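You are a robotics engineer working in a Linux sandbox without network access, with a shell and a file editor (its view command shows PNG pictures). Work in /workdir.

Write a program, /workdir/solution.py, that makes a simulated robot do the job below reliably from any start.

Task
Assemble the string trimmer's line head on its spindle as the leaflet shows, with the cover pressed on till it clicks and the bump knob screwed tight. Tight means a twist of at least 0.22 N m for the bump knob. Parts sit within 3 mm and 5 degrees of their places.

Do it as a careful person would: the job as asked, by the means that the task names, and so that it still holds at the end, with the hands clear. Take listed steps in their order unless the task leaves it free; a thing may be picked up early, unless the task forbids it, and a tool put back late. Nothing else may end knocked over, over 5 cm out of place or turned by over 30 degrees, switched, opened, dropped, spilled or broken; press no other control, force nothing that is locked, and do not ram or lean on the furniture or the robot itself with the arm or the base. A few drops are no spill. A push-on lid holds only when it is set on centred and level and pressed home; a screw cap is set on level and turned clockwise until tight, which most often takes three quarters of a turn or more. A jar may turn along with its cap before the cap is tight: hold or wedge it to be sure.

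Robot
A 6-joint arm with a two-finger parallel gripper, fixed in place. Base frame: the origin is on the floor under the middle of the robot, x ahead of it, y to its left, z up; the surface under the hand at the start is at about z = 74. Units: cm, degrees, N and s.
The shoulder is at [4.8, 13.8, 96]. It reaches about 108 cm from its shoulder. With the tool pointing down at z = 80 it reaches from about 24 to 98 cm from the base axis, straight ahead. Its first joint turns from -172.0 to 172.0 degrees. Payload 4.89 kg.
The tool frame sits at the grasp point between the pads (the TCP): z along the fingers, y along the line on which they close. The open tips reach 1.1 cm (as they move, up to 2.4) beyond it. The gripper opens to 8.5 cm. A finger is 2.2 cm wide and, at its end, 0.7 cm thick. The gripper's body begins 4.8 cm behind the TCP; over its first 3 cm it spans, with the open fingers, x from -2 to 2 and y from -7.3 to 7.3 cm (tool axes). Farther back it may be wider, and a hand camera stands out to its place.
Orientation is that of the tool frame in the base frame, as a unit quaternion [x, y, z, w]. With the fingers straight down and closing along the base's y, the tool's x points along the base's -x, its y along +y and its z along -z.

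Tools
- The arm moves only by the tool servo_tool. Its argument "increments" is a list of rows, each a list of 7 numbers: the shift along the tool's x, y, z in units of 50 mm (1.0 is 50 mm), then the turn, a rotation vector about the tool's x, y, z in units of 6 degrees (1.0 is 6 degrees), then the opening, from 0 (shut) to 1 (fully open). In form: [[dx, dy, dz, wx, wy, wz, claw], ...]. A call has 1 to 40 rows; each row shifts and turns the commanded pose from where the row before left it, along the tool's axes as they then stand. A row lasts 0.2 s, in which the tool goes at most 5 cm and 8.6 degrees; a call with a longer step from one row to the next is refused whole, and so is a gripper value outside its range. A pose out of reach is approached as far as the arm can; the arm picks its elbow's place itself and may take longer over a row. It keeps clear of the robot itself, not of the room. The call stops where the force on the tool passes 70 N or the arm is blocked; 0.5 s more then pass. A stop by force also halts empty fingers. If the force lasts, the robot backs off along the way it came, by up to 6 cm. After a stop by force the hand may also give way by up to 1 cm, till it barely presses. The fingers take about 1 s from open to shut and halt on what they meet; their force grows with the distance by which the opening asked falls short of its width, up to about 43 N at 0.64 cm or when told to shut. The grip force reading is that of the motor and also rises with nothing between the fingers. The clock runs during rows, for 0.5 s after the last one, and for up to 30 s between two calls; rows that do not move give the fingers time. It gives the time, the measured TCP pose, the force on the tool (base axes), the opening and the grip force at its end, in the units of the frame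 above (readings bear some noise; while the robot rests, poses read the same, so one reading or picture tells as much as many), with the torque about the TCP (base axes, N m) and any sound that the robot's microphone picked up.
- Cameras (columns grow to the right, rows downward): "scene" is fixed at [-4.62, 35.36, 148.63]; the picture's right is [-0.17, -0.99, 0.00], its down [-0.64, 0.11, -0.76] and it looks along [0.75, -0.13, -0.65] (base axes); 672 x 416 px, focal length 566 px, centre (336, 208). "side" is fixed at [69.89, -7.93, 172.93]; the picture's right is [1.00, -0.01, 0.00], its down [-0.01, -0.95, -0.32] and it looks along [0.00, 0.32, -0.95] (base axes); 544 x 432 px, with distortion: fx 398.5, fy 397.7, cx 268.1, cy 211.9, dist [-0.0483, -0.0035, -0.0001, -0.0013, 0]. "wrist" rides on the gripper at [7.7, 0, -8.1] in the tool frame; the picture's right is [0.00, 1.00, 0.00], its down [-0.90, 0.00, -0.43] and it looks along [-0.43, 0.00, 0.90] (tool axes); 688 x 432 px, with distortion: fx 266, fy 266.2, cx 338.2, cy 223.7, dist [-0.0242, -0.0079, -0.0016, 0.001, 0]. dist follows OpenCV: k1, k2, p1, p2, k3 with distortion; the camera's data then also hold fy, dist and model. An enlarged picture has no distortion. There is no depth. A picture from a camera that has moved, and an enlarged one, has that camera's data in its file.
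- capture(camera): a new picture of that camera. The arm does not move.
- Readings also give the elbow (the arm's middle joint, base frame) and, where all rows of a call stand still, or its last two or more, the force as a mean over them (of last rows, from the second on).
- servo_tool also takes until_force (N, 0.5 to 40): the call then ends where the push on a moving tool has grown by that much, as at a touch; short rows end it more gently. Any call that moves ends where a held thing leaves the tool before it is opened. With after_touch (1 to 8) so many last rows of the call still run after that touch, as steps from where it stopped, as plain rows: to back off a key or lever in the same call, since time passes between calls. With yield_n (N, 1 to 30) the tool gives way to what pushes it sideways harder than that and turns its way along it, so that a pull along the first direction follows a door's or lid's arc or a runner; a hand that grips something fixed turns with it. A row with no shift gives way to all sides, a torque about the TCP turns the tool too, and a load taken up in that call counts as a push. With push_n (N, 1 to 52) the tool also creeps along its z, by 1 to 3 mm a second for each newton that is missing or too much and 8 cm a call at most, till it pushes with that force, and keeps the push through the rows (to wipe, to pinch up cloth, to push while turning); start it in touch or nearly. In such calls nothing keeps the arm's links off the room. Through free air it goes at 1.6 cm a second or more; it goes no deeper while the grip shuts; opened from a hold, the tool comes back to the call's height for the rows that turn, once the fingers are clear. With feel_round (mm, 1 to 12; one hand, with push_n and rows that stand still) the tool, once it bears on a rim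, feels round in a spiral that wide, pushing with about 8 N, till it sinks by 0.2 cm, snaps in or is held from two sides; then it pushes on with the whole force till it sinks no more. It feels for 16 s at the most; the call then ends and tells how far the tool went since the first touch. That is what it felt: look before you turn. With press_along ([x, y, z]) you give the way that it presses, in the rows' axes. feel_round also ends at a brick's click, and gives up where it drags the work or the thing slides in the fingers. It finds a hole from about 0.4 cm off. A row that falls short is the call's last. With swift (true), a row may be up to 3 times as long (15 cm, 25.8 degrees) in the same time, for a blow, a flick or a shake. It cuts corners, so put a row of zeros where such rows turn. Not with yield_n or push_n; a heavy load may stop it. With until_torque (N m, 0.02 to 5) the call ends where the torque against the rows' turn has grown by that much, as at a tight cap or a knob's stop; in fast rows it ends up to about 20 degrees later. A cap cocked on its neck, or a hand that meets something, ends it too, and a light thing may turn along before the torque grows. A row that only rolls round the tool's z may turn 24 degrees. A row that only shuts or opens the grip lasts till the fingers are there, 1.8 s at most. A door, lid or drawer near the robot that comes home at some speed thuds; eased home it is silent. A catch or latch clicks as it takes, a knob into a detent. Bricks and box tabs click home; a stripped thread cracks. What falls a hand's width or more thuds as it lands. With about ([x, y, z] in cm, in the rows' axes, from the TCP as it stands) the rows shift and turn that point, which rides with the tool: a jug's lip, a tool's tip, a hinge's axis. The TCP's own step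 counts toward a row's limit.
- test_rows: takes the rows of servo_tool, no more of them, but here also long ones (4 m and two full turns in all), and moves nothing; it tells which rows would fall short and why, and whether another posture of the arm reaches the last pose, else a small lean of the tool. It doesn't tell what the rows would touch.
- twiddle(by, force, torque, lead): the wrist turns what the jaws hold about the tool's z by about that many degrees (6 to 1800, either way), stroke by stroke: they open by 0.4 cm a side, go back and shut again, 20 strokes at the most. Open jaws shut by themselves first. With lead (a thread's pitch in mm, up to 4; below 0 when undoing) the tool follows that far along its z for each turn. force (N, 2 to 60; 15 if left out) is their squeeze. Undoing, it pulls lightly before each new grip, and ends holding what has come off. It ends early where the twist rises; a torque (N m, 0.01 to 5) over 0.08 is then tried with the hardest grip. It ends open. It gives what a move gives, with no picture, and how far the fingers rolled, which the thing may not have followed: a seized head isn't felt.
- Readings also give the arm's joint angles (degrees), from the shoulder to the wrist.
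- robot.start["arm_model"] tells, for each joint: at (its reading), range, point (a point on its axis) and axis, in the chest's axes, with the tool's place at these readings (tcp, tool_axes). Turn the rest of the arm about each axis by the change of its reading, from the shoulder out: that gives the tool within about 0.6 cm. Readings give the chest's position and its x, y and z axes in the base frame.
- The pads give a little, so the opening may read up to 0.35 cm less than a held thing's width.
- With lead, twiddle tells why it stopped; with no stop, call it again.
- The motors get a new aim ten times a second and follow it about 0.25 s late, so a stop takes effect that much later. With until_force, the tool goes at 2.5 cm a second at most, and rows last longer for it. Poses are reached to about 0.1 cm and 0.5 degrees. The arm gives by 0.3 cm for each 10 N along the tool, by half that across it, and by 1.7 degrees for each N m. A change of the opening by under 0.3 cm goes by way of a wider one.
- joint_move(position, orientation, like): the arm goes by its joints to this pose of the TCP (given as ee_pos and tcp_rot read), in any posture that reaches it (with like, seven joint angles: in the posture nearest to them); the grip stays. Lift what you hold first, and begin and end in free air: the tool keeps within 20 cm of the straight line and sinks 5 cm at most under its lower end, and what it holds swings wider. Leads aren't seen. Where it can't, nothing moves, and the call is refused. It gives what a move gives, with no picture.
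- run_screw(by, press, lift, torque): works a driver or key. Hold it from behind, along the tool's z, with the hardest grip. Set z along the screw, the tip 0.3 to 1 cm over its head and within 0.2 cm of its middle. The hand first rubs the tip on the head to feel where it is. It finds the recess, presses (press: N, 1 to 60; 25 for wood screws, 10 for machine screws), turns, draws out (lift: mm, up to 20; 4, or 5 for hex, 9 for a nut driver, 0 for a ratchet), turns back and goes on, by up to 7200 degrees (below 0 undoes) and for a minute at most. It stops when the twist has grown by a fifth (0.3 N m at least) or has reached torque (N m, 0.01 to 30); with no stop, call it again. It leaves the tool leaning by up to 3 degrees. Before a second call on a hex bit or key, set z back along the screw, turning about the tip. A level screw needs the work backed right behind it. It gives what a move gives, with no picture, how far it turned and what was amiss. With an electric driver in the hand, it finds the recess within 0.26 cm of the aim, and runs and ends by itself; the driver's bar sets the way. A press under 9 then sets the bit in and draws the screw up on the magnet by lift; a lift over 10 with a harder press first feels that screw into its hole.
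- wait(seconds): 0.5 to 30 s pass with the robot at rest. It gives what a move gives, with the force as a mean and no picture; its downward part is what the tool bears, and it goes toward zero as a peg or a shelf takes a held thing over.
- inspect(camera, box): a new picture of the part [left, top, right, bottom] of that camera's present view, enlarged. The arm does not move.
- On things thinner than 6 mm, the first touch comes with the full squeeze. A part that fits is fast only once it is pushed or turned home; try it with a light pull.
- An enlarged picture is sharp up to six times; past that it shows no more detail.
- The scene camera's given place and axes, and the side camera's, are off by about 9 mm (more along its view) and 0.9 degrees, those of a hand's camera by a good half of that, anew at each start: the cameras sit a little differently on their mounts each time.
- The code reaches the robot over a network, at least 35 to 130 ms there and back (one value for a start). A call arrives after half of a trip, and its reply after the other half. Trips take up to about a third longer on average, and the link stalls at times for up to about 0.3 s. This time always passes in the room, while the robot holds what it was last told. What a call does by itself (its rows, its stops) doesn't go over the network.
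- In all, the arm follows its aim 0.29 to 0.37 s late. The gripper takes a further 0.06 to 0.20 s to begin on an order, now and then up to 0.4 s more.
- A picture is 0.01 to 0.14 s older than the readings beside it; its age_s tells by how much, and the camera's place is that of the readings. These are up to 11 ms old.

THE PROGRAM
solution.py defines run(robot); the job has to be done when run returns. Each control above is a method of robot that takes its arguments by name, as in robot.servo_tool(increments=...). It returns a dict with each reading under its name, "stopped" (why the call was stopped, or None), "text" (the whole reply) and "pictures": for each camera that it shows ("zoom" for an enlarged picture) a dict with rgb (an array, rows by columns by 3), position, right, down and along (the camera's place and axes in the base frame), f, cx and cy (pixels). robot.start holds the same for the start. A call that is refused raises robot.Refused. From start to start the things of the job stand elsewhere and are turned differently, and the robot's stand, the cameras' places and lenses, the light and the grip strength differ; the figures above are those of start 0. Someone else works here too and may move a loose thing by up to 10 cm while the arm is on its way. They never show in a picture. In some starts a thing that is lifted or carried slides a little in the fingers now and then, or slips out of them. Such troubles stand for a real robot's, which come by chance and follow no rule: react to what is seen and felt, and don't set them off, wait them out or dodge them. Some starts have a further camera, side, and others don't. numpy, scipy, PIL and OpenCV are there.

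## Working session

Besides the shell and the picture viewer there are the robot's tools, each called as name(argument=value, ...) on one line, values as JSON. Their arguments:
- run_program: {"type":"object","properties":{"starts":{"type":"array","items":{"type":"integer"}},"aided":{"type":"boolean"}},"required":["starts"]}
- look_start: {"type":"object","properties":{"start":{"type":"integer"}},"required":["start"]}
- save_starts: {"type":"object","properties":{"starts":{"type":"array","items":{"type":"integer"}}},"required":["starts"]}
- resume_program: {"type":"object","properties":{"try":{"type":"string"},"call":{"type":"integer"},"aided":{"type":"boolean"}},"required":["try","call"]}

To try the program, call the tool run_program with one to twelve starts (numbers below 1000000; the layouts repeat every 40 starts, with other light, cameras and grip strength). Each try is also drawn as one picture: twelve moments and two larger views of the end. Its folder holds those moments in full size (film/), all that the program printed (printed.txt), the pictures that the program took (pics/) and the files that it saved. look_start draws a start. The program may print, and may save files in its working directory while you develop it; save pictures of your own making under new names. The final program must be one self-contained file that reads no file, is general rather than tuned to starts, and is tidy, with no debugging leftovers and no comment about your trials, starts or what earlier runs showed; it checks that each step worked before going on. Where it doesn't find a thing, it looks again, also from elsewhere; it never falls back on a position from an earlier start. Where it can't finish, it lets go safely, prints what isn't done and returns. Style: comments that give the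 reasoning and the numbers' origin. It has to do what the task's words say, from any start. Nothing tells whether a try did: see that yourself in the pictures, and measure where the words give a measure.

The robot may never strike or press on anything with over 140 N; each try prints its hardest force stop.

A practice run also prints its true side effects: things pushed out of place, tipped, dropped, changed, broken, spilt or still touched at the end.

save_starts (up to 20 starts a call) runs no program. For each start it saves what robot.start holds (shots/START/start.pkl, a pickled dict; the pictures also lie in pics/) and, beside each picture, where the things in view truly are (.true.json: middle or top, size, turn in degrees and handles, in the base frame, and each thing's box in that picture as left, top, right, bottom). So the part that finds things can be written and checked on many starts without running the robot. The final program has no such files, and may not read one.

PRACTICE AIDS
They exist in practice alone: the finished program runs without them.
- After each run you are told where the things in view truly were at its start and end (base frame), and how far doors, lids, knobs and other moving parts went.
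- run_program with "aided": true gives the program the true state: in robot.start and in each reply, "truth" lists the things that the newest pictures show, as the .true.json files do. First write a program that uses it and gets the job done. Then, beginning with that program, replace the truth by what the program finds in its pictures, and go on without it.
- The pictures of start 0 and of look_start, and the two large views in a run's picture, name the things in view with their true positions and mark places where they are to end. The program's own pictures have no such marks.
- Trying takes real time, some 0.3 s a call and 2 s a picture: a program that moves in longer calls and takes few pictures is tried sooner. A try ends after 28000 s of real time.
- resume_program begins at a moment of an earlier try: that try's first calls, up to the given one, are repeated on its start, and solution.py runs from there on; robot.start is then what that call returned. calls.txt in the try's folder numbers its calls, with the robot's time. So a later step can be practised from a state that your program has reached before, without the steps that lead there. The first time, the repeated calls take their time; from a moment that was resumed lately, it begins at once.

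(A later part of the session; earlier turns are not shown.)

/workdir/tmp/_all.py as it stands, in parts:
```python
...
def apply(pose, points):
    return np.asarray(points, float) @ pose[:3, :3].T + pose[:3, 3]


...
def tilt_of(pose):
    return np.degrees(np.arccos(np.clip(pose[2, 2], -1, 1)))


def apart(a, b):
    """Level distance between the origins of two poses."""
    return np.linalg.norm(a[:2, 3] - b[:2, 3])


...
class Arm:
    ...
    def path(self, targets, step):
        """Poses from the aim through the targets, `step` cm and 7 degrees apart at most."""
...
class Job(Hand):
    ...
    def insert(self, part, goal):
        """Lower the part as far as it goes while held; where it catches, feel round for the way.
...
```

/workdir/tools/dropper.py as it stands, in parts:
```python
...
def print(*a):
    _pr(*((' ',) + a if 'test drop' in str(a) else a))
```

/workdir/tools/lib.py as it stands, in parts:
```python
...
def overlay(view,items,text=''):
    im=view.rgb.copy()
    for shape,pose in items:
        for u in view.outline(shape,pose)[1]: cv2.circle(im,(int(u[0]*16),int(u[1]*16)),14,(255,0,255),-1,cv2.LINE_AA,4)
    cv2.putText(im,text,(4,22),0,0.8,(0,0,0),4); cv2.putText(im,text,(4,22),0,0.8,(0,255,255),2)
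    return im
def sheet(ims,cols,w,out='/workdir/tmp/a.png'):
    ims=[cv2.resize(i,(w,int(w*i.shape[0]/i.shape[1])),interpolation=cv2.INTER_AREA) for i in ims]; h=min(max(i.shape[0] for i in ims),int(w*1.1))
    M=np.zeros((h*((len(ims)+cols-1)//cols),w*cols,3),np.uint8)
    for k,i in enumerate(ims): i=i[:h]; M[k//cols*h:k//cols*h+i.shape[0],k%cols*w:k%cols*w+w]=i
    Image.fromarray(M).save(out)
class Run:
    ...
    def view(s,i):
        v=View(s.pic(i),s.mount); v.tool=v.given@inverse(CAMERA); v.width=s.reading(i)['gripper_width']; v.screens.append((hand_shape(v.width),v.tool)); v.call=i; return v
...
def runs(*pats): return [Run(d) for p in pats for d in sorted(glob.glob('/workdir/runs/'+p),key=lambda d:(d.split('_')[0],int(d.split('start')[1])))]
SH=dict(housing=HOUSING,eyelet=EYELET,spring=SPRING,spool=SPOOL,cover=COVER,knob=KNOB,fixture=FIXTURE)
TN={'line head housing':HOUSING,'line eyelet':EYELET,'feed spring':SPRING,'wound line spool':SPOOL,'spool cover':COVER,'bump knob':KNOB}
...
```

View /workdir/tmp/a.png

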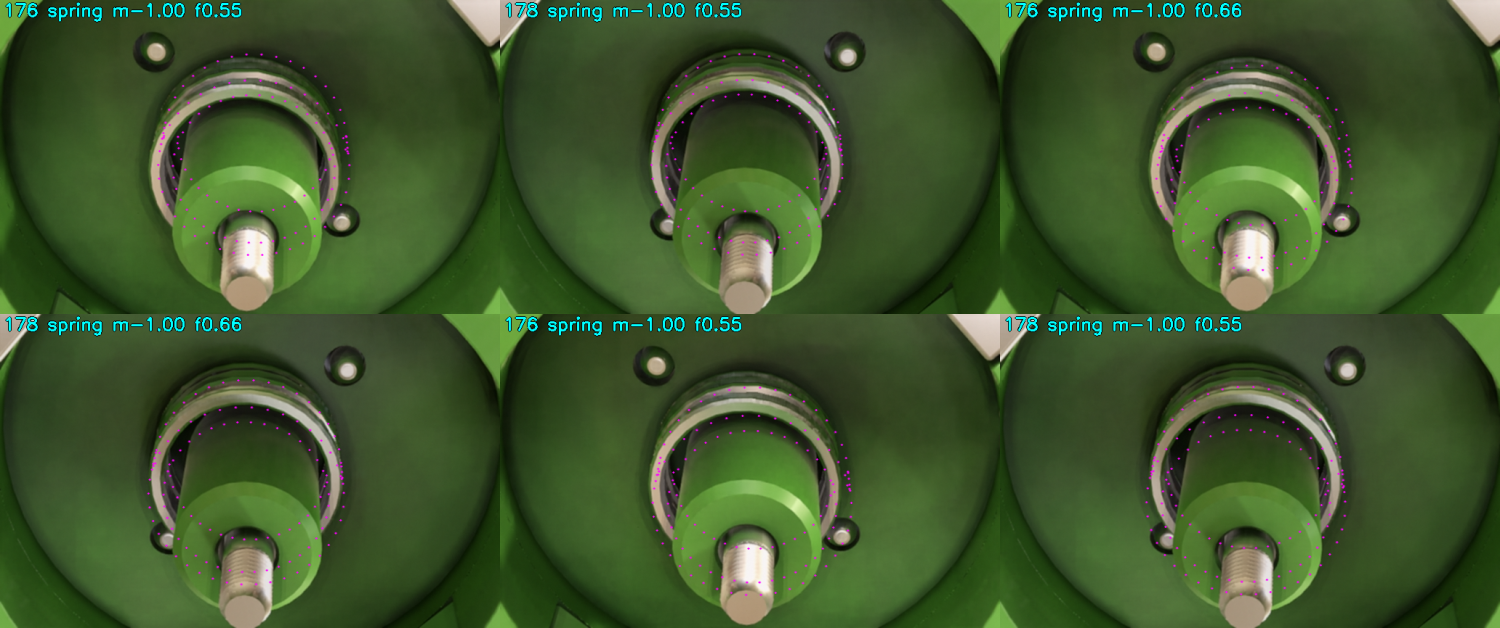

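```bash
cd /workdir && cat > tools/t_false.py <<'E'
import sys; sys.path.insert(0,'/workdir/tools')
from lib import *
S={}; bad=[]
for r in runs(*sys.argv[1:]):
    for e in r.ev:
        if e['kind']=='refine' and e['where'][-1]=='identify':
            c=e['calls'][0]; part=SH[e['shape']]; m=apply(e['pose'],part.middle)
            T=[t for t in r.log[c][2].get('truth',[]) if TN.get(t['name']) is part and np.linalg.norm(t['centre']-m)<0.7 and abs(np.sin(np.radians(t['tilt']-tilt_of(e['pose']))))<0.3]
            k=(e['where'][-2],part.name,'lying' if tilt_of(e['pose'])>45 else '',bool(T)); S.setdefault(k,[]).append((e['match'],e['score']))
            if not T and e['match']>0.45 and not any(b[0] is r and apart(b[1]['pose'],e['pose'])<1.5 for b in bad): bad.append((r,e))
for k in sorted(S):
    v=np.array(S[k]); print(k,len(v),*( (np.sort(v[:,0])[:4].round(2),np.sort(v[:,1])[:4].round(2)) if k[3] else (np.sort(v[:,0])[-4:].round(2),np.sort(v[:,1])[-4:].round(2))))
ims=[]
for r,e in sorted(bad,key=lambda b:-b[1]['match'])[:16]:
    v=r.view(e['calls'][0]); ims.append(overlay(v,[(SH[e['shape']],e['pose'])],'%s %d %s m%.2f f%.2f'%(r.name[-3:],e['calls'][0],e['shape'],e['match'],e['score'])))
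if ims: sheet(ims,4,400)
E
python tools/t_false.py '018*' '019*'
```

```text
('confirm', 'cover', '', True) 69 [0.45 0.47 0.56 0.57] [0.33 0.4  0.54 0.6 ]
('confirm', 'eyelet', '', True) 168 [0.53 0.54 0.55 0.56] [0.62 0.67 0.69 0.71]
('confirm', 'eyelet', 'lying', False) 5 [0.39 0.4  0.4  0.41] [0.5  0.51 0.55 0.56]
('confirm', 'eyelet', 'lying', True) 6 [0.77 0.77 0.82 0.83] [0.9  0.91 0.91 0.95]
('confirm', 'housing', '', False) 1 [0.06] [0.1]
('confirm', 'housing', '', True) 70 [0.73 0.75 0.76 0.76] [0.85 0.87 0.88 0.88]
('confirm', 'knob', '', True) 51 [0.64 0.67 0.68 0.7 ] [0.72 0.72 0.73 0.73]
('confirm', 'spool', '', False) 2 [0.02 0.04] [0.04 0.06]
('confirm', 'spool', '', True) 65 [0.76 0.76 0.78 0.79] [0.76 0.78 0.79 0.8 ]
('confirm', 'spring', '', False) 2 [0.03 0.05] [0.02 0.07]
('confirm', 'spring', '', True) 70 [0.72 0.72 0.73 0.73] [0.88 0.9  0.92 0.93]
('survey', 'cover', '', False) 154 [0.37 0.38 0.38 0.39] [0.39 0.39 0.4  0.4 ]
('survey', 'cover', '', True) 78 [0.66 0.77 0.78 0.78] [0.63 0.8  0.81 0.82]
('survey', 'eyelet', '', False) 158 [0.46 0.46 0.46 0.5 ] [0.53 0.54 0.64 0.75]
('survey', 'eyelet', '', True) 56 [0.5  0.53 0.53 0.53] [0.48 0.51 0.53 0.54]
('survey', 'eyelet', 'lying', False) 288 [0.55 0.55 0.56 0.56] [0.96 0.96 0.96 1.  ]
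('survey', 'eyelet', 'lying', True) 2 [0.77 0.84] [0.85 0.89]
('survey', 'housing', '', True) 24 [0.72 0.73 0.74 0.74] [0.85 0.88 0.89 0.9 ]
('survey', 'knob', '', True) 86 [0.73 0.74 0.75 0.75] [0.61 0.62 0.62 0.63]
('survey', 'spool', '', False) 68 [0.11 0.11 0.11 0.12] [0.15 0.15 0.16 0.16]
('survey', 'spool', '', True) 73 [0.78 0.8  0.84 0.86] [0.77 0.78 0.78 0.78]
('survey', 'spring', '', False) 710 [0.36 0.37 0.4  0.4 ] [0.57 0.57 0.61 0.64]
('survey', 'spring', '', True) 54 [0.73 0.74 0.74 0.74] [0.48 0.53 0.54 0.56]
```

View /workdir/tmp/a.png

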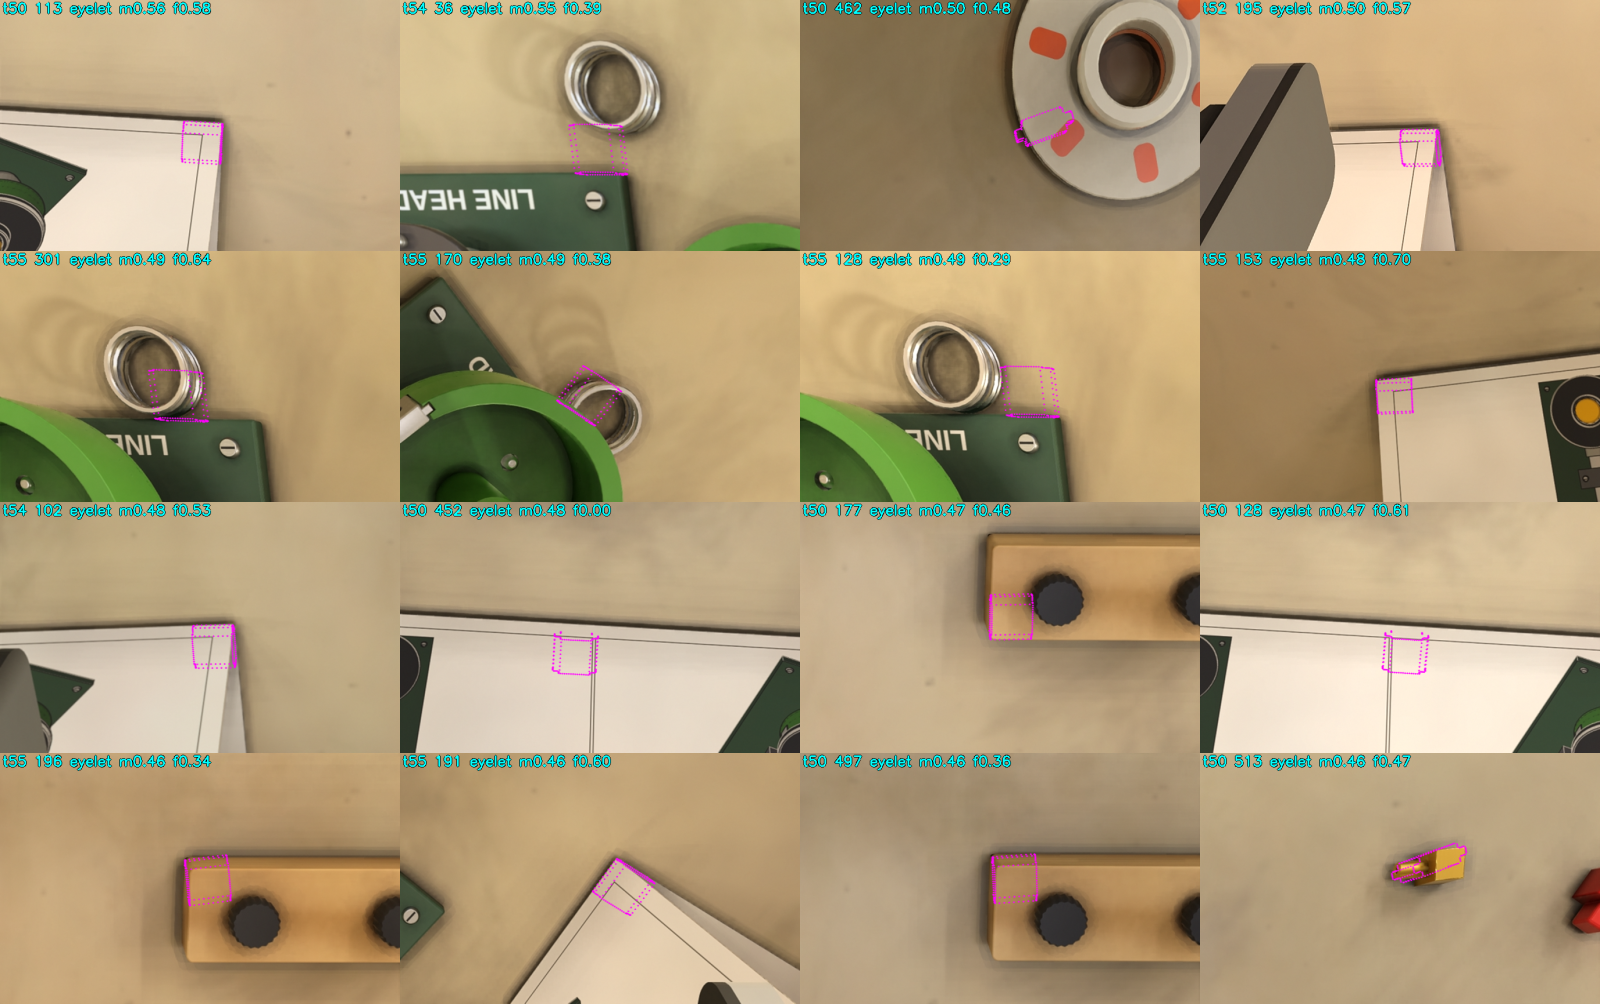

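```bash
cd /workdir && wc -l src/*.py && cat src/10_head.py src/20_shapes.py src/25_parts.py
```

```text
  115 src/10_head.py
  153 src/20_shapes.py
  110 src/25_parts.py
  181 src/30_view.py
  102 src/35_find.py
  122 src/40_arm.py
   69 src/45_eyes.py
  149 src/50_bench.py
  135 src/60_hand.py
  137 src/70_job.py
 1273 total
"""Assemble the string trimmer's bump-feed line head on its spindle.

The leaflet's order is: housing (its two floor holes on the drive pins), two
eyelets (down the grooved slots), spring, spool, cover (pressed till it snaps)
and bump knob (screwed tight).

The fits leave about 0.6 mm of play, while the hand camera sits some 5 mm off
its given place. So the camera is first calibrated on the fixture. After that
each part is located by fitting a wire model to the edges in enlarged pictures:
on the bench, again in the fingers, and once more where it was put.

Units are cm, degrees, N and N m. A pose is a 4 x 4 matrix in the base frame.
The sizes of the parts were measured by such edge fits on close-up pictures.
"""
import collections
import contextlib
import functools

import cv2
import numpy as np
from scipy import ndimage
from scipy.optimize import least_squares
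from scipy.spatial.transform import Rotation

BENCH_Z = 74.0      # as given; the calibration refines it
FULL_OPEN = 8.5
UP = np.array([0.0, 0.0, 1.0])


class Setback(Exception):
    """A step did not work out. The hand is free and it may be tried again."""


# ---------------------------------------------------------------- geometry

def turn(axis, degrees):
    out = np.eye(4)
    out[:3, :3] = Rotation.from_euler(axis, degrees, degrees=True).as_matrix()
    return out


def shift(x=0.0, y=0.0, z=0.0):
    out = np.eye(4)
    out[:3, 3] = x, y, z
    return out


def upright(x, y, z, yaw=0.0):
    return shift(x, y, z) @ turn("z", yaw)


def nudge(six):
    """The pose for a shift and a rotation vector (radians)."""
    out = shift(*six[:3])
    out[:3, :3] = Rotation.from_rotvec(six[3:6]).as_matrix()
    return out


def inverse(pose):
    return np.linalg.inv(pose)


def apply(pose, points):
    return np.asarray(points, float) @ pose[:3, :3].T + pose[:3, 3]


def rotvec(pose):
    return Rotation.from_matrix(pose[:3, :3]).as_rotvec()


def yaw_of(pose):
    return np.degrees(np.arctan2(pose[1, 0], pose[0, 0]))


def tilt_of(pose):
    return np.degrees(np.arccos(np.clip(pose[2, 2], -1, 1)))


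def apart(a, b):
    """Level distance between the origins of two poses."""
    return np.linalg.norm(a[:2, 3] - b[:2, 3])


def blend(a, b, share):
    out = a @ nudge(np.r_[0, 0, 0, share * rotvec(inverse(a) @ b)])
    out[:3, 3] += share * (b[:3, 3] - a[:3, 3])
    return out


def wrap(degrees):
    return (degrees + 180) % 360 - 180


def unit(vectors):
    return vectors / (np.linalg.norm(vectors, axis=-1, keepdims=True) + 1e-12)


def raised(pose, by):
    return shift(z=by) @ pose


def backed(tool, by):
    return tool @ shift(z=-by)


def swung(pose, limit, step):
    """The pose in a fan of turns about the vertical."""
    return [upright(*pose[:3, 3], angle) @ shift(*-pose[:3, 3]) @ pose
            for angle in np.arange(-limit, limit + step / 2, step)]


def fingers_down(heading, lean=0.0):
    """Tool orientation whose camera faces `heading`; a lean swings the fingers that way."""
    return turn("z", heading) @ turn("y", 180 - lean)


# ------------------------------------------------------------------ shapes

def arc(radius, z, count, start=0.0, end=360.0, middle=(0.0, 0.0)):
    """Samples of a level circular edge, as rows of point and tangent."""
    a = np.radians(start + (end - start) * (np.arange(count) + 0.5) / count)
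    return np.c_[middle[0] + radius * np.cos(a), middle[1] + radius * np.sin(a),
                 np.full(count, z), -np.sin(a), np.cos(a), np.zeros(count)]


def line(a, b, count):
    """Samples of a straight edge, as rows of point and tangent."""
    a, b = np.array(a, float), np.array(b, float)
    along = (np.arange(count)[:, None] + 1) / (count + 1)
    return np.c_[a + along * (b - a), np.tile(unit(b - a), (count, 1))]


class Shape:
    """A rigid thing: solids that hide and collide, and edges that show in pictures.

    rings are (inner radius, outer radius, low z, high z), boxes (low corner, high
    corner). barrels (radius, low z, high z, samples) and the dome (radius, z, rise)
    are curved faces, whose outline depends on the point of view.
    """

    def __init__(self, rings=(), boxes=(), edges=(), barrels=(), dome=None):
        self.rings, self.boxes = list(rings), np.array(boxes, float).reshape(-1, 2, 3)
        self.edges, self.barrels, self.dome = list(edges), barrels, dome

    def outline(self, eye):
        """The edge samples that can be seen from `eye` (in the shape's frame)."""
        found = list(self.edges)
        bearing, distance = np.arctan2(eye[1], eye[0]), np.hypot(eye[0], eye[1])
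        for radius, low, high, count in self.barrels:
            if distance > 1.3 * radius:
                for a in bearing + np.arccos(radius / distance) * np.array([1, -1]):
                    x, y = radius * np.cos(a), radius * np.sin(a)
                    found.append(line((x, y, low), (x, y, high), count))
        if self.dome:
            # A squashed sphere: take the outline on the unit sphere and squash it back.
            radius, z, rise = self.dome
            size = np.array([radius, radius, rise])
            seen_from = (eye - z * UP) / size
            near = 1 / np.linalg.norm(seen_from)
            facing = Rotation.align_vectors([seen_from * near], [UP])[0]
            rim = arc(np.sqrt(1 - near ** 2), near, 48)
            rim = np.c_[facing.apply(rim[:, :3]) * size + z * UP, facing.apply(rim[:, 3:]) * size]
            found.append(rim[rim[:, 2] > z + 0.25 * rise])
        found = np.vstack(found)
        return found[~self.hides(found[:, :3], eye)]

    def hides(self, points, eye, grown=-0.04):
        """Whether the solids cut the sight lines; shrunk a hair, so as to spare own edges."""
        ray = eye - points + 1e-9
        hidden = np.zeros(len(points), bool)
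        for low, high in self.boxes:
            a, b = (low - grown - points) / ray, (high + grown - points) / ray
            enter, leave = np.minimum(a, b).max(1), np.maximum(a, b).min(1)
            hidden |= np.maximum(enter, 0) < np.minimum(leave, 1)
        closest = -(points[:, :2] * ray[:, :2]).sum(1) / (ray[:, :2] ** 2).sum(1)
        for inner, outer, low, high in self.rings:
            a, b = ((z - points[:, 2]) / ray[:, 2] for z in (low - grown, high + grown))
            enter, leave = np.maximum(np.minimum(a, b), 0), np.minimum(np.maximum(a, b), 1)
            first, last, least = (np.linalg.norm((points + t[:, None] * ray)[:, :2], axis=1)
                                  for t in (enter, leave, np.clip(closest, enter, leave)))
            hidden |= ((enter < leave) & (least < outer + grown)
                       & (np.maximum(first, last) > inner - grown))
        return hidden

    def distance(self, points):
        """How far each point is from the solids (below 0 inside)."""
        radial = np.c_[np.linalg.norm(points[:, :2], axis=1), points[:, 2]]
        beyond = [np.maximum(low - points, points - high) for low, high in self.boxes]
        beyond += [np.maximum((inner or -outer, low) - radial, radial - (outer, high))
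                   for inner, outer, low, high in self.rings]
        return np.min([np.linalg.norm(np.maximum(d, 0), axis=1) + np.minimum(d.max(1), 0)
                       for d in beyond], axis=0)


SIDES = (1, -1)
CORNERS = [(s, t) for s in SIDES for t in SIDES]

# The fixture's frame lies on the bench under the spindle. x runs along the plate
# towards the clamp and the leaflet; the two drive pins lie on that axis.
DISC_Z, SPINDLE_Z = 5.0, 10.9
PLATE_FRONT, PLATE_BACK, PLATE_SIDE, PLATE_Z = -5.5, 15.0, 7.0, 0.65


class Fixture(Shape):
    def __init__(self):
        super().__init__(
            rings=[(0, 2.5, 0, 4.5), (0, 3.0, 4.5, DISC_Z), (0, 0.4, DISC_Z, SPINDLE_Z - 0.25)],
            boxes=[((PLATE_FRONT, -PLATE_SIDE, 0), (PLATE_BACK, PLATE_SIDE, PLATE_Z)),
                   ((2, -1.7, 0), (9, 1.7, 4.0)), ((8.8, -3.3, 0), (12.3, 3.3, 4.4)),
                   ((12, -1.3, 0), (14.8, 1.3, 3.7))],
            edges=[arc(0.3, SPINDLE_Z, 12)], barrels=[(0.4, DISC_Z + 0.3, 9.3, 12)])

    def outline(self, eye):
        """Of a thin side's two edges only the one against the background is sharp."""
        found = []
        for x, facing in ((PLATE_FRONT, eye[0] < PLATE_FRONT), (PLATE_BACK, eye[0] > PLATE_BACK)):
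            z = 0 if facing else PLATE_Z
            found.append(line((x, -PLATE_SIDE, z), (x, PLATE_SIDE, z), 20))
        for side in SIDES:
            y, z = side * PLATE_SIDE, 0 if side * eye[1] > PLATE_SIDE else PLATE_Z
            found.append(line((PLATE_FRONT, y, z), (PLATE_BACK, y, z), 28))
        screws = [(0.35, 0.95, 6, (x, side * 5.8)) for x in (-4.3, 13.8) for side in SIDES]
        for radius, z, count, middle in screws + [(3.0, DISC_Z, 50, (0, 0))]:
            to_eye = eye[:2] - middle
            bearing = np.degrees(np.arctan2(to_eye[1], to_eye[0]))
            near = np.degrees(np.arccos(min(1, radius / np.linalg.norm(to_eye))))
            found.append(arc(radius, z, count, bearing + near, bearing + 360 - near, middle))
        found = np.vstack(found)
        return np.vstack([found[~self.hides(found[:, :3], eye)], super().outline(eye)])


FIXTURE = Fixture()

# The leaflet is an A3 card leaning back on a foot; its frame leans with it.
LEAFLET_LEAN = 28
LEAFLET = Shape(boxes=[((0, -21, 0), (16.5, 21, 30))],
                edges=[line((0, -21, 0), (0, 21, 0), 40)]
                + [line((0, s * 21, 0), (0, s * 21, 30), 30) for s in SIDES])


def tip_reach(opening):
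    """How far the tips reach beyond the TCP: they swing on 5.75 cm links (1.1 to 2.4 cm)."""
    return np.sqrt(5.75 ** 2 - (opening / 2 - 0.55) ** 2) - 3.32


def hand_shape(opening):
    """Boxes round the pads, finger backs, knuckles, links and body (tool frame)."""
    y, tip = opening / 2, tip_reach(opening)
    half = [((-1.1, y, tip - 3.8), (1.1, y + 0.75, tip)),
            ((-0.8, y + 0.7, tip - 4.5), (0.8, y + 1.45, tip - 0.8)),
            ((-1.95, y + 0.1, tip - 5.8), (1.95, y + 1.5, tip - 3.8)),
            ((-1.4, y + 1.5, tip - 5.8), (1.4, y + 3.2, tip - 4.4)),
            ((-1.95, min(y + 0.1, 1.9), -4.8), (1.95, min(y + 4.0, 7.4), tip - 5.8))]
    mirrored = [((a[0], -b[1], a[2]), (b[0], -a[1], b[2])) for a, b in half]
    return Shape(boxes=half + mirrored + [((-2, -7.3, -9.5), (2, 7.3, -4.8)),
                                          ((-4, -4, -20), (4, 4, -7.8))])


@functools.lru_cache(64)
def hand_points(opening):
    """Points on the faces of the hand and its camera, closest together on the fingers."""
    points = []
    for low, high in np.array([*hand_shape(opening).boxes, [(4, -2.4, -13), (10.8, 2.4, -7.1)]]):
        spacing = 0.7 if high[2] > -4.5 else 1.3
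        axes = [np.linspace(a, b, int((b - a) / spacing) + 2) for a, b in zip(low, high)]
        grid = np.stack(np.meshgrid(*axes), -1).reshape(-1, 3)
        points.append(grid[((grid == low) | (grid == high)).any(1)])
    return np.vstack(points)

# tool is the tool's pose in the part's frame. A hold that is not proper for mounting
# serves to move the part to a roomier place, within easy reach.
Hold = collections.namedtuple("Hold", "tool width opening proper")


class Part(Shape):
    """A loose part, with its origin in the middle of its foot.

    The fingers close on `width` with their tips `tips` above the foot. A keyed part is held
    across its x axis. Its foot meets the head at `entry` above the bench and ends at `seat`.
    """

    def __init__(self, name, radius, height, width, tips, entry, seat, keyed=False, **shape):
        super().__init__(**shape)
        self.name, self.radius, self.height, self.keyed = name, radius, height, keyed
        self.width, self.tips, self.entry, self.seat = width, tips, entry, seat
        self.middle = np.array([0, 0, height / 2])
        self.hull = np.vstack([arc(r, z, int(8 * r) + 4) for z in (0, height)
                               for r in np.arange(radius, 0, -1.0)])[:, :3]

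    def tipped(self, axis, degrees):
        """A turn about the part's middle."""
        return shift(*self.middle) @ turn(axis, degrees) @ shift(*-self.middle)

    def rests(self, place):
        """The ways of resting at a place that look different. An eyelet may lie on its face."""
        poses = swung(place, 87 * self.keyed, 6)
        if self is EYELET:
            lying = shift(z=(self.width - self.height) / 2) @ self.tipped("y", 90)
            poses += [pose @ lying for pose in poses]
        return poses

    def hold(self, angle, lean, width, tips=None):
        """A leaning finger dips one corner, so by default it is set that much higher."""
        tips = tips or (0, 0, self.tips + 1.1 * abs(np.sin(np.radians(lean))))
        tool = backed(turn("z", angle) @ shift(*tips) @ fingers_down(0, lean), tip_reach(width))
        return Hold(tool, width, width + 2, lean == 0 and (angle % 180 == 90 or not self.keyed))

    def holds(self, pose):
        """All ways to take the part. An eyelet may also be taken across its tongues."""
        if self is not EYELET:
            sides = [(angle, self.width) for angle in range(0, 360, 15)]
        elif tilt_of(pose) < 45:
            sides = [(0, TONGUES), (90, self.width), (180, TONGUES), (270, self.width)]
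        else:
            # Taken aslant by either end, a lying eyelet can be turned upright, with the
            # fingers' corners just off the bench both before and after.
            holds = [self.hold(angle, 53, TONGUES, (-0.38, 0, 1.05)) for angle in (0, 180)]
            return holds + [h._replace(tool=self.tipped("x", 180) @ h.tool) for h in holds]
        return [self.hold(angle, lean, width)
                for lean in (0, 9, -9, 17, -17, 24, -24, 30) for angle, width in sides]


SLOT_RADIUS, RIM_Z = 5.0, 3.16      # the slots lie on the housing's x axis, the pin holes on y
TONGUES = 2.2                       # an eyelet's width across its tongues

HOUSING = Part(
    "housing", radius=5.4, height=4.2, width=2.4, tips=1.7, entry=SPINDLE_Z, seat=DISC_Z,
    keyed=True,
    rings=[(4.6, 5.4, 0, RIM_Z), (0.45, 4.7, 0, 0.4), (0.45, 1.2, 0, 4.03), (0.45, 1.04, 0, 4.19)],
    edges=[arc(r, RIM_Z, 32, a, a + 152) for r in (4.6, 5.4) for a in (14, 194)]
    + [arc(r, 1.2, 6, a, a + 16) for r in (4.6, 5.4) for a in (-8, 172)]
    + [line((s * 4.52, t * 0.86, RIM_Z), (s * 4.8, t * 0.86, RIM_Z), 4) for s, t in CORNERS]
    + [line((s * x, t * 0.86, 1.2), (s * x, t * 0.86, RIM_Z), 6)
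       for s, t in CORNERS for x in (4.52, 5.33)]
    + [arc(0.36, 0.4, 20, middle=(0, s * 2.4)) for s in SIDES]
    + [arc(1.04, 4.19, 20), arc(1.2, 4.03, 20), arc(0.45, 4.12, 16)],
    barrels=[(1.2, 1.0, 3.8, 6), (5.4, 0.5, RIM_Z, 4)])

EYELET = Part(
    "eyelet", radius=1.15, height=2.0, width=0.8, tips=1.1, entry=8.2, seat=6.2, keyed=True,
    boxes=[((-0.4, -0.78, 0), (0.4, 0.78, 2)), ((-0.16, -1.08, 0), (0.16, 1.08, 2))],
    edges=[edge for z in (0.07, 1.97) for s in SIDES for edge in (
        line((s * 0.4, -0.8, z), (s * 0.4, 0.8, z), 14),
        line((-0.16, s * 1.08, z), (0.16, s * 1.08, z), 5))]
    + [edge for s, t in CORNERS for edge in (
        line((s * 0.16, t * 1.07, 0), (s * 0.16, t * 1.07, 2), 8),
        line((s * 0.4, t * 0.74, 0), (s * 0.4, t * 0.74, 2), 8))]
    + [edge for z in (0.07, 1.99) for s, t in CORNERS for edge in (
        line((s * 0.16, t * 0.8, z), (s * 0.16, t * 1.08, z), 4),
        line((s * 0.16, t * 0.78, z), (s * 0.4, t * 0.78, z), 3))])

# All that shows of an eyelet in its slot.
EYELET_TOP = Shape(edges=[edge for edge in EYELET.edges if edge[:, 2].min() > 1.9])

SPRING = Part(
    "spring", radius=1.75, height=1.4, width=3.45, tips=0.3, entry=9.2, seat=5.4,
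    rings=[(1.44, 1.7, 0, 1.33)],
    edges=[arc(r, z, 40) for r in (1.44, 1.7) for z in (0.08, 1.33)],
    barrels=[(1.7, 0.1, 1.3, 4)])

SPOOL = Part(
    "spool", radius=4.2, height=4.0, width=3.8, tips=2.5, entry=9.2, seat=5.8,
    rings=[(1.27, 4.2, 0, 0.2), (1.27, 3.7, 0, 2.1), (1.27, 4.2, 1.95, 2.1), (1.27, 1.9, 0, 3.85),
           (1.27, 1.75, 0, 4.0)],
    edges=[arc(4.2, 2.08, 64), arc(4.2, 0.19, 40), arc(1.9, 3.85, 32), arc(1.75, 4.0, 32),
           arc(1.27, 3.95, 32)],
    barrels=[(1.9, 2.2, 3.8, 5)])

COVER = Part(
    "cover", radius=5.85, height=2.0, width=5.05, tips=1.15, entry=9.2, seat=7.6,
    rings=[(2.05, 5.85, 0, 0.82), (2.05, 2.5, 0, 2.0)],
    edges=[arc(5.85, 0.82, 80), arc(5.85, 0.0, 64), arc(2.5, 2.0, 40), arc(2.05, 2.0, 40)])

KNOB = Part(
    "knob", radius=2.1, height=2.3, width=4.1, tips=0.3, entry=SPINDLE_Z, seat=9.8,
    rings=[(0, 2.03, 0, 1.4), (0, 1.6, 0, 1.9)],
    edges=[arc(2.05, 0.08, 60), arc(2.03, 1.4, 60)],
    barrels=[(2.04, 0, 1.4, 5)], dome=(1.98, 1.42, 0.85))
```

```bash
cd /workdir && cat src/30_view.py src/35_find.py
```

```text
# ---------------------------------------------------------------- pictures

class View:
    """One picture with its camera.

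    `mount` corrects the given camera: a shift, a rotation vector and a relative error of
    the focal length. `screens` are (shape, pose) pairs known to stand in the line of sight.
    """

    def __init__(self, picture, mount=np.zeros(7), screens=()):
        self.rgb = picture["rgb"]
        self.size = np.array(self.rgb.shape[1::-1])
        self.given = shift(*picture["position"])
        axes = np.array([picture["right"], picture["down"], picture["along"]]).T
        self.given[:3, :3] = Rotation.from_matrix(axes).as_matrix()
        self.given_focal = np.array([picture["f"], picture.get("fy", picture["f"])])
        self.centre = np.array([picture["cx"], picture["cy"]]) - 0.5
        self.bulge = picture.get("dist", [0.0])[0]
        self.screens = list(screens)
        self.smooth = cv2.GaussianBlur(self.rgb.astype(np.float32), (0, 0), 0.8)
        self.edge_maps = functools.lru_cache(1)(self.edge_maps)
        self.remount(mount)

    def remount(self, mount):
        self.pose = self.given @ nudge(mount)
        self.focal = self.given_focal * (1 + mount[6])
        self.eye = self.pose[:3, 3]

    def project(self, points):
        local = (np.asarray(points) - self.eye) @ self.pose[:3, :3]
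        flat = local[..., :2] / np.maximum(local[..., 2:], 0.1)
        if self.bulge:      # only whole pictures have it, and they serve rough searches only
            flat = flat * (1 + self.bulge * np.minimum((flat ** 2).sum(-1, keepdims=True), 2.5))
        return flat * self.focal + self.centre

    def on_level(self, pixel, z):
        """Where the sight line through a pixel of an enlarged picture meets a height."""
        ray = self.pose[:3, :3] @ np.r_[(pixel - self.centre) / self.focal, 1]
        return self.eye + ray * (z - self.eye[2]) / ray[2]

    def pixels_per_cm(self, point):
        return self.focal[0] / ((point - self.eye) @ self.pose[:3, 2])

    def shows(self, points, grown=0.03):
        """Which points fall inside the picture and behind no screen."""
        pixels = self.project(points)
        shown = ((pixels > 3) & (pixels < self.size - 4)).all(1)
        for shape, pose in self.screens:
            back = inverse(pose)
            shown &= ~shape.hides(apply(back, points), apply(back, self.eye), grown)
        return shown

    def sample(self, image, pixels):
        return cv2.remap(image, pixels.astype(np.float32), None, cv2.INTER_LINEAR,
                         borderMode=cv2.BORDER_REPLICATE)

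    def outline(self, shape, pose):
        """Visible edge points (shape's frame), their pixels and their normals in the picture."""
        edges = shape.outline(apply(inverse(pose), self.eye))
        edges = edges[self.shows(apply(pose, edges[:, :3]))]
        pixels = self.project(apply(pose, edges[:, :3]))
        along = unit(self.project(apply(pose, edges[:, :3] + 0.01 * edges[:, 3:])) - pixels)
        return edges[:, :3], pixels, along[:, ::-1] * (-1, 1)

    def trace(self, shape, pose, reach):
        """Seek each model edge within `reach` pixels across it.

        Gives the model points, the normals, the pixels found and the colour step there.
        """
        points, pixels, normals = self.outline(shape, pose)
        if not len(points):
            return points, normals, pixels, np.zeros(0)
        steps = np.arange(-np.ceil(reach) - 1, np.ceil(reach) + 1.1, 0.5)
        across = pixels[:, None] + steps[:, None] * normals[:, None]
        along = (normals[:, ::-1] * (1, -1))[:, None]
        colour = np.mean([self.sample(self.smooth, across + k * along) for k in range(-2, 3)], 0)
        slope = np.linalg.norm(colour[:, 2:] - colour[:, :-2], axis=2)
        before, here, after = slope[:, :-2], slope[:, 1:-1], slope[:, 2:]
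        steps = steps[2:-2]
        # The root keeps a faint edge in the right place ahead of a strong one beside it.
        merit = np.sqrt(here) * (here >= before) * (here > after) * np.exp(-(steps / reach) ** 2)
        best = np.arange(len(points)), merit.argmax(1)
        a, b, c = before[best], here[best], after[best]
        offset = steps[best[1]] + 0.5 * np.clip(0.5 * (a - c) / (a - 2 * b + c - 1e-6), -1, 1)
        return points, normals, pixels + offset[:, None] * normals, b * (merit[best] > 0)

    def edge_maps(self, scale, border):
        """For 12 directions of the normal: how surely such an edge lies within a pixel (0..1)."""
        small = cv2.resize(self.smooth, None, fx=scale, fy=scale, interpolation=cv2.INTER_AREA)
        gx, gy = (cv2.Scharr(small, cv2.CV_32F, *order) / 32 for order in ((1, 0), (0, 1)))
        xx, yy, xy = (gx * gx).sum(2), (gy * gy).sum(2), (gx * gy).sum(2)
        strength, angle = np.sqrt(xx + yy), 0.5 * np.arctan2(2 * xy, xx - yy)
        # A soft shadow is as steep as its surroundings; a true edge stands out from them.
        around = cv2.GaussianBlur(strength, (0, 0), 2.5)
        sure = np.clip(strength / (0.8 * around + 1.5 + np.median(strength)) - 0.6, 0, 1)
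        cross = cv2.getStructuringElement(cv2.MORPH_CROSS, (3, 3))
        return [np.pad(cv2.dilate(sure * np.cos(angle - k * np.pi / 12) ** 16, cross), border)
                for k in range(12)]


def match(view, shape, guesses, radius, grain):
    """Slide each guessed pose up to `radius` over the picture, in steps of about `grain` cm.

    Gives the best pose, kept at its height, and the share of its outline that lies on edges.
    """
    per_cm = view.pixels_per_cm(guesses[0][:3, 3])
    scale = min(1.0, 1 / (grain * per_cm))
    span = int(np.ceil(radius * per_cm * scale))
    maps = view.edge_maps(scale, span + 1)
    best, best_score = guesses[0], 0.0
    for guess in guesses:
        points, pixels, normals = view.outline(shape, guess)
        if len(points) < 20:
            continue
        corners = np.rint((pixels + 0.5) * scale + 0.5).astype(int)
        kinds = np.rint(np.arctan2(normals[:, 1], normals[:, 0]) * 12 / np.pi).astype(int) % 12
        score = sum(maps[k][v:v + 2 * span + 1, u:u + 2 * span + 1]
                    for (u, v), k in zip(corners, kinds)) / len(points)
        score = cv2.GaussianBlur(score, (3, 3), 0.5)
        if score.max() > best_score:
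            row, column = np.unravel_index(score.argmax(), score.shape)
            middle = apply(guess, points.mean(0))
            pixel = view.project(middle) + (np.array([column, row]) - span) / scale
            best = shift(*view.on_level(pixel, middle[2]) - middle) @ guess
            best_score = score.max()
    return best, best_score


FAINTEST_EDGE = 2.5     # colour levels a pixel; the grain of the smoothed pictures stays below


def misses(view, pose, traced):
    """Pixels by which the model edges, at this pose, miss the traced ones."""
    points, normals, pixels, strength = traced
    off = ((view.project(apply(pose, points)) - pixels) * normals).sum(1)
    return off[strength > FAINTEST_EDGE]


def robust(off):
    """Residuals whose squares give Cauchy's loss, so that stray edges hardly pull."""
    return np.sign(off) * np.sqrt(np.log1p(off ** 2))


def refine(views, shape, pose, leeway, reaches=(0.25, 0.12, 0.06), axes=None):
    """Fit the pose to the edges, which are sought within shrinking reaches (cm).

    `leeway` gives, for the three shifts (cm) and turns (degrees) along `axes` (a pose;
    the base's axes at the shape by default), how far it may plausibly be off; 0 fixes it.
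    Gives the pose and the share of the outline that was found.
    """
    axes = shift(*pose[:3, 3]) if axes is None else axes
    leeway = np.r_[leeway[:3], np.radians(leeway[3:])]
    free = np.eye(6)[leeway > 0] * leeway
    local = inverse(axes) @ pose
    change = np.zeros(len(free))

    def moved(by):
        return axes @ nudge(by @ free) @ local

    for reach in reaches:
        spans = [max(2.0, reach * view.pixels_per_cm(pose[:3, 3])) for view in views]
        traced = [view.trace(shape, moved(change), span) for view, span in zip(views, spans)]

        def residuals(by):
            at = moved(by)
            off = np.concatenate([3 * misses(view, at, edges) / span
                                  for view, edges, span in zip(views, traced, spans)])
            return np.r_[robust(off), by]

        change = least_squares(residuals, change, method="lm", max_nfev=200).x
    hits = sum((abs(misses(view, moved(change), edges)) < 0.6 * span).sum()
               for view, edges, span in zip(views, traced, spans))
    return moved(change), hits / max(20, sum(len(edges[0]) for edges in traced))



def best_fit(views, shape, guesses, leeway, **options):
    """Refine each guess; gives the best pose and the share of the outline found for it."""
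    return max((refine(views, shape, guess, leeway, **options) for guess in guesses),
               key=lambda fit: fit[1])

def peaks(image, spacing, least):
    """Indices of the local maxima above `least`, highest first."""
    found = np.argwhere((image == ndimage.maximum_filter(image, spacing)) & (image > least))
    return found[np.argsort(-image[tuple(found.T)])]


def plate_guesses(view):
    """Poses at which a whole picture, laid flat on the bench, shows a plate-sized green patch."""
    cell, corner = 0.5, np.array([-60.0, -115.0])       # the map spans the arm's reach
    grid = np.stack(np.mgrid[0:360, 0:460], -1) * cell + corner
    points = np.dstack([grid, np.full(grid.shape[:2], BENCH_Z + PLATE_Z)])
    pixels = view.project(points)
    red, green, blue = view.sample(view.smooth, pixels).transpose(2, 0, 1) + 4
    # Bench and walls are reddish, the robot's caps bluish, and the housing's green lacks blue.
    patch = (green > 1.12 * red) & (green > 1.03 * blue) & (blue > 0.5 * green)
    patch = (patch & ((pixels > 0) & (pixels < view.size - 1)).all(2)).astype(np.float32)
    offsets = np.stack(np.mgrid[-34:35, -34:35], -1) * cell
    half = np.array([(PLATE_BACK - PLATE_FRONT) / 2, PLATE_SIDE])
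    yaws = np.arange(0, 180, 6)
    scores = []
    for yaw in yaws:
        outside = (abs(offsets @ turn("z", yaw)[:2, :2]) - half).max(2)
        border, surround = (outside < 0) & (outside > -3), (outside > 0.5) & (outside < 3.5)
        scores.append(cv2.filter2D(patch, -1, border / border.sum() - surround / surround.sum()))
    for i, j in peaks(np.max(scores, 0), 31, 0.2):
        middle = upright(*grid[i, j], BENCH_Z, yaws[np.argmax([s[i, j] for s in scores])])
        if middle[:2, 0] @ grid[i, j] < 0:      # the spindle's end faces the robot
            middle = middle @ turn("z", 180)
        yield middle @ shift(-(PLATE_BACK + PLATE_FRONT) / 2)


def leaflet_pose(views, fixture):
    """The pose of the leaflet behind the fixture, or None."""
    guesses = [fixture @ upright(x, y, 0, yaw) @ turn("y", LEAFLET_LEAN)
               for x in range(17, 33, 5) for y in range(-15, 16, 5) for yaw in range(-21, 22, 3)]
    for view in views:
        pose, _ = match(view, LEAFLET, guesses, 3.0, 0.4)
        pose, found = refine(views, LEAFLET, pose, (2, 2, 0, 0, 0, 5), (1.5, 0.8, 0.5))
        if found > 0.7:
            return pose
    return None


def bench_colour(view, fixture):
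    points = apply(fixture, np.mgrid[-15:15, -40:40, 0:1].reshape(3, -1).T)
    return np.median(view.sample(view.smooth, view.project(points[view.shows(points)])[None])[0], 0)


def tints(view):
    """Red, green and blue relative to the bench's, which cancels the camera's colour cast."""
    return ((view.smooth + 4) / (view.bench_colour + 4)).transpose(2, 0, 1)


def painted(view):
    """Patches too dark or too colourful for steel, which ranges from the bench's hue to white."""
    red, green, blue = tints(view)
    odd = (green < 0.35) | (abs(np.log(green / red) - 0.03) > 0.3) | (blue < 0.6 * red)
    return ndimage.binary_opening(odd)


def marks(view, part):
    """Pixels that look like the part. Steel mirrors the bench, so only sharp edges tell it."""
    red, green, blue = tints(view)
    if part is HOUSING:
        return (green > 1.2 * red) & (green > 0.8 * blue)
    if part is SPOOL:
        return (red > 1.5 * green) | ((blue > 1.15 * red) & (blue > 1.1) & (red > 0.7))
    if part is COVER:
        return (green < 0.55) & (blue > 1.15 * green)
    if part is KNOB:
        return (blue < 0.55 * green) & (red > green)
    grey = view.smooth.mean(2)
    sharp = abs(grey - cv2.GaussianBlur(grey, (0, 0), 2.0))
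    sharp = (sharp > 1.5 + 4 * np.median(sharp)) & ~ndimage.binary_dilation(painted(view), None, 5)
    return ndimage.binary_closing(sharp, iterations=5)


def sightings(view, part, fixture):
    """Places on the bench with a patch of the part's look and size, likeliest first."""
    cell = 0.25
    grid = np.stack(np.mgrid[-22:36:cell, -52:52:cell, 0:1], -1)[:, :, 0]    # this job's bench
    points = apply(fixture, grid + part.middle)
    shown = view.shows(points.reshape(-1, 3), grown=0.4).reshape(grid.shape[:2])
    flat = view.sample(marks(view, part).astype(np.float32), view.project(points)) * shown
    radii = np.hypot(*np.mgrid[-36:37, -36:37]) * cell
    inside, around = radii < part.radius, abs(radii - part.radius - 1.2) < 0.5
    merit = cv2.filter2D(flat, -1, inside / inside.sum() - around / around.sum())
    merit = cv2.GaussianBlur(merit, (0, 0), 1.5)
    guesses = [fixture @ shift(*grid[i, j])
               for i, j in peaks(merit, int(3 * part.radius / cell), 0.2)]
    return [guess for guess in guesses if apart(guess, view.pose) < 34]     # not too slanting


def right_colour(view, part, pose):
    """Tells the part from things of a like outline, such as a brass piece from an eyelet."""
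    inside = np.zeros(view.rgb.shape[:2], np.uint8)
    cv2.fillConvexPoly(inside, cv2.convexHull(view.outline(part, pose)[1].astype(np.int32)), 1)
    if part is EYELET:
        return painted(view)[inside > 0].mean() < 0.35
    return part is not KNOB or marks(view, part)[inside > 0].mean() > 0.25
```

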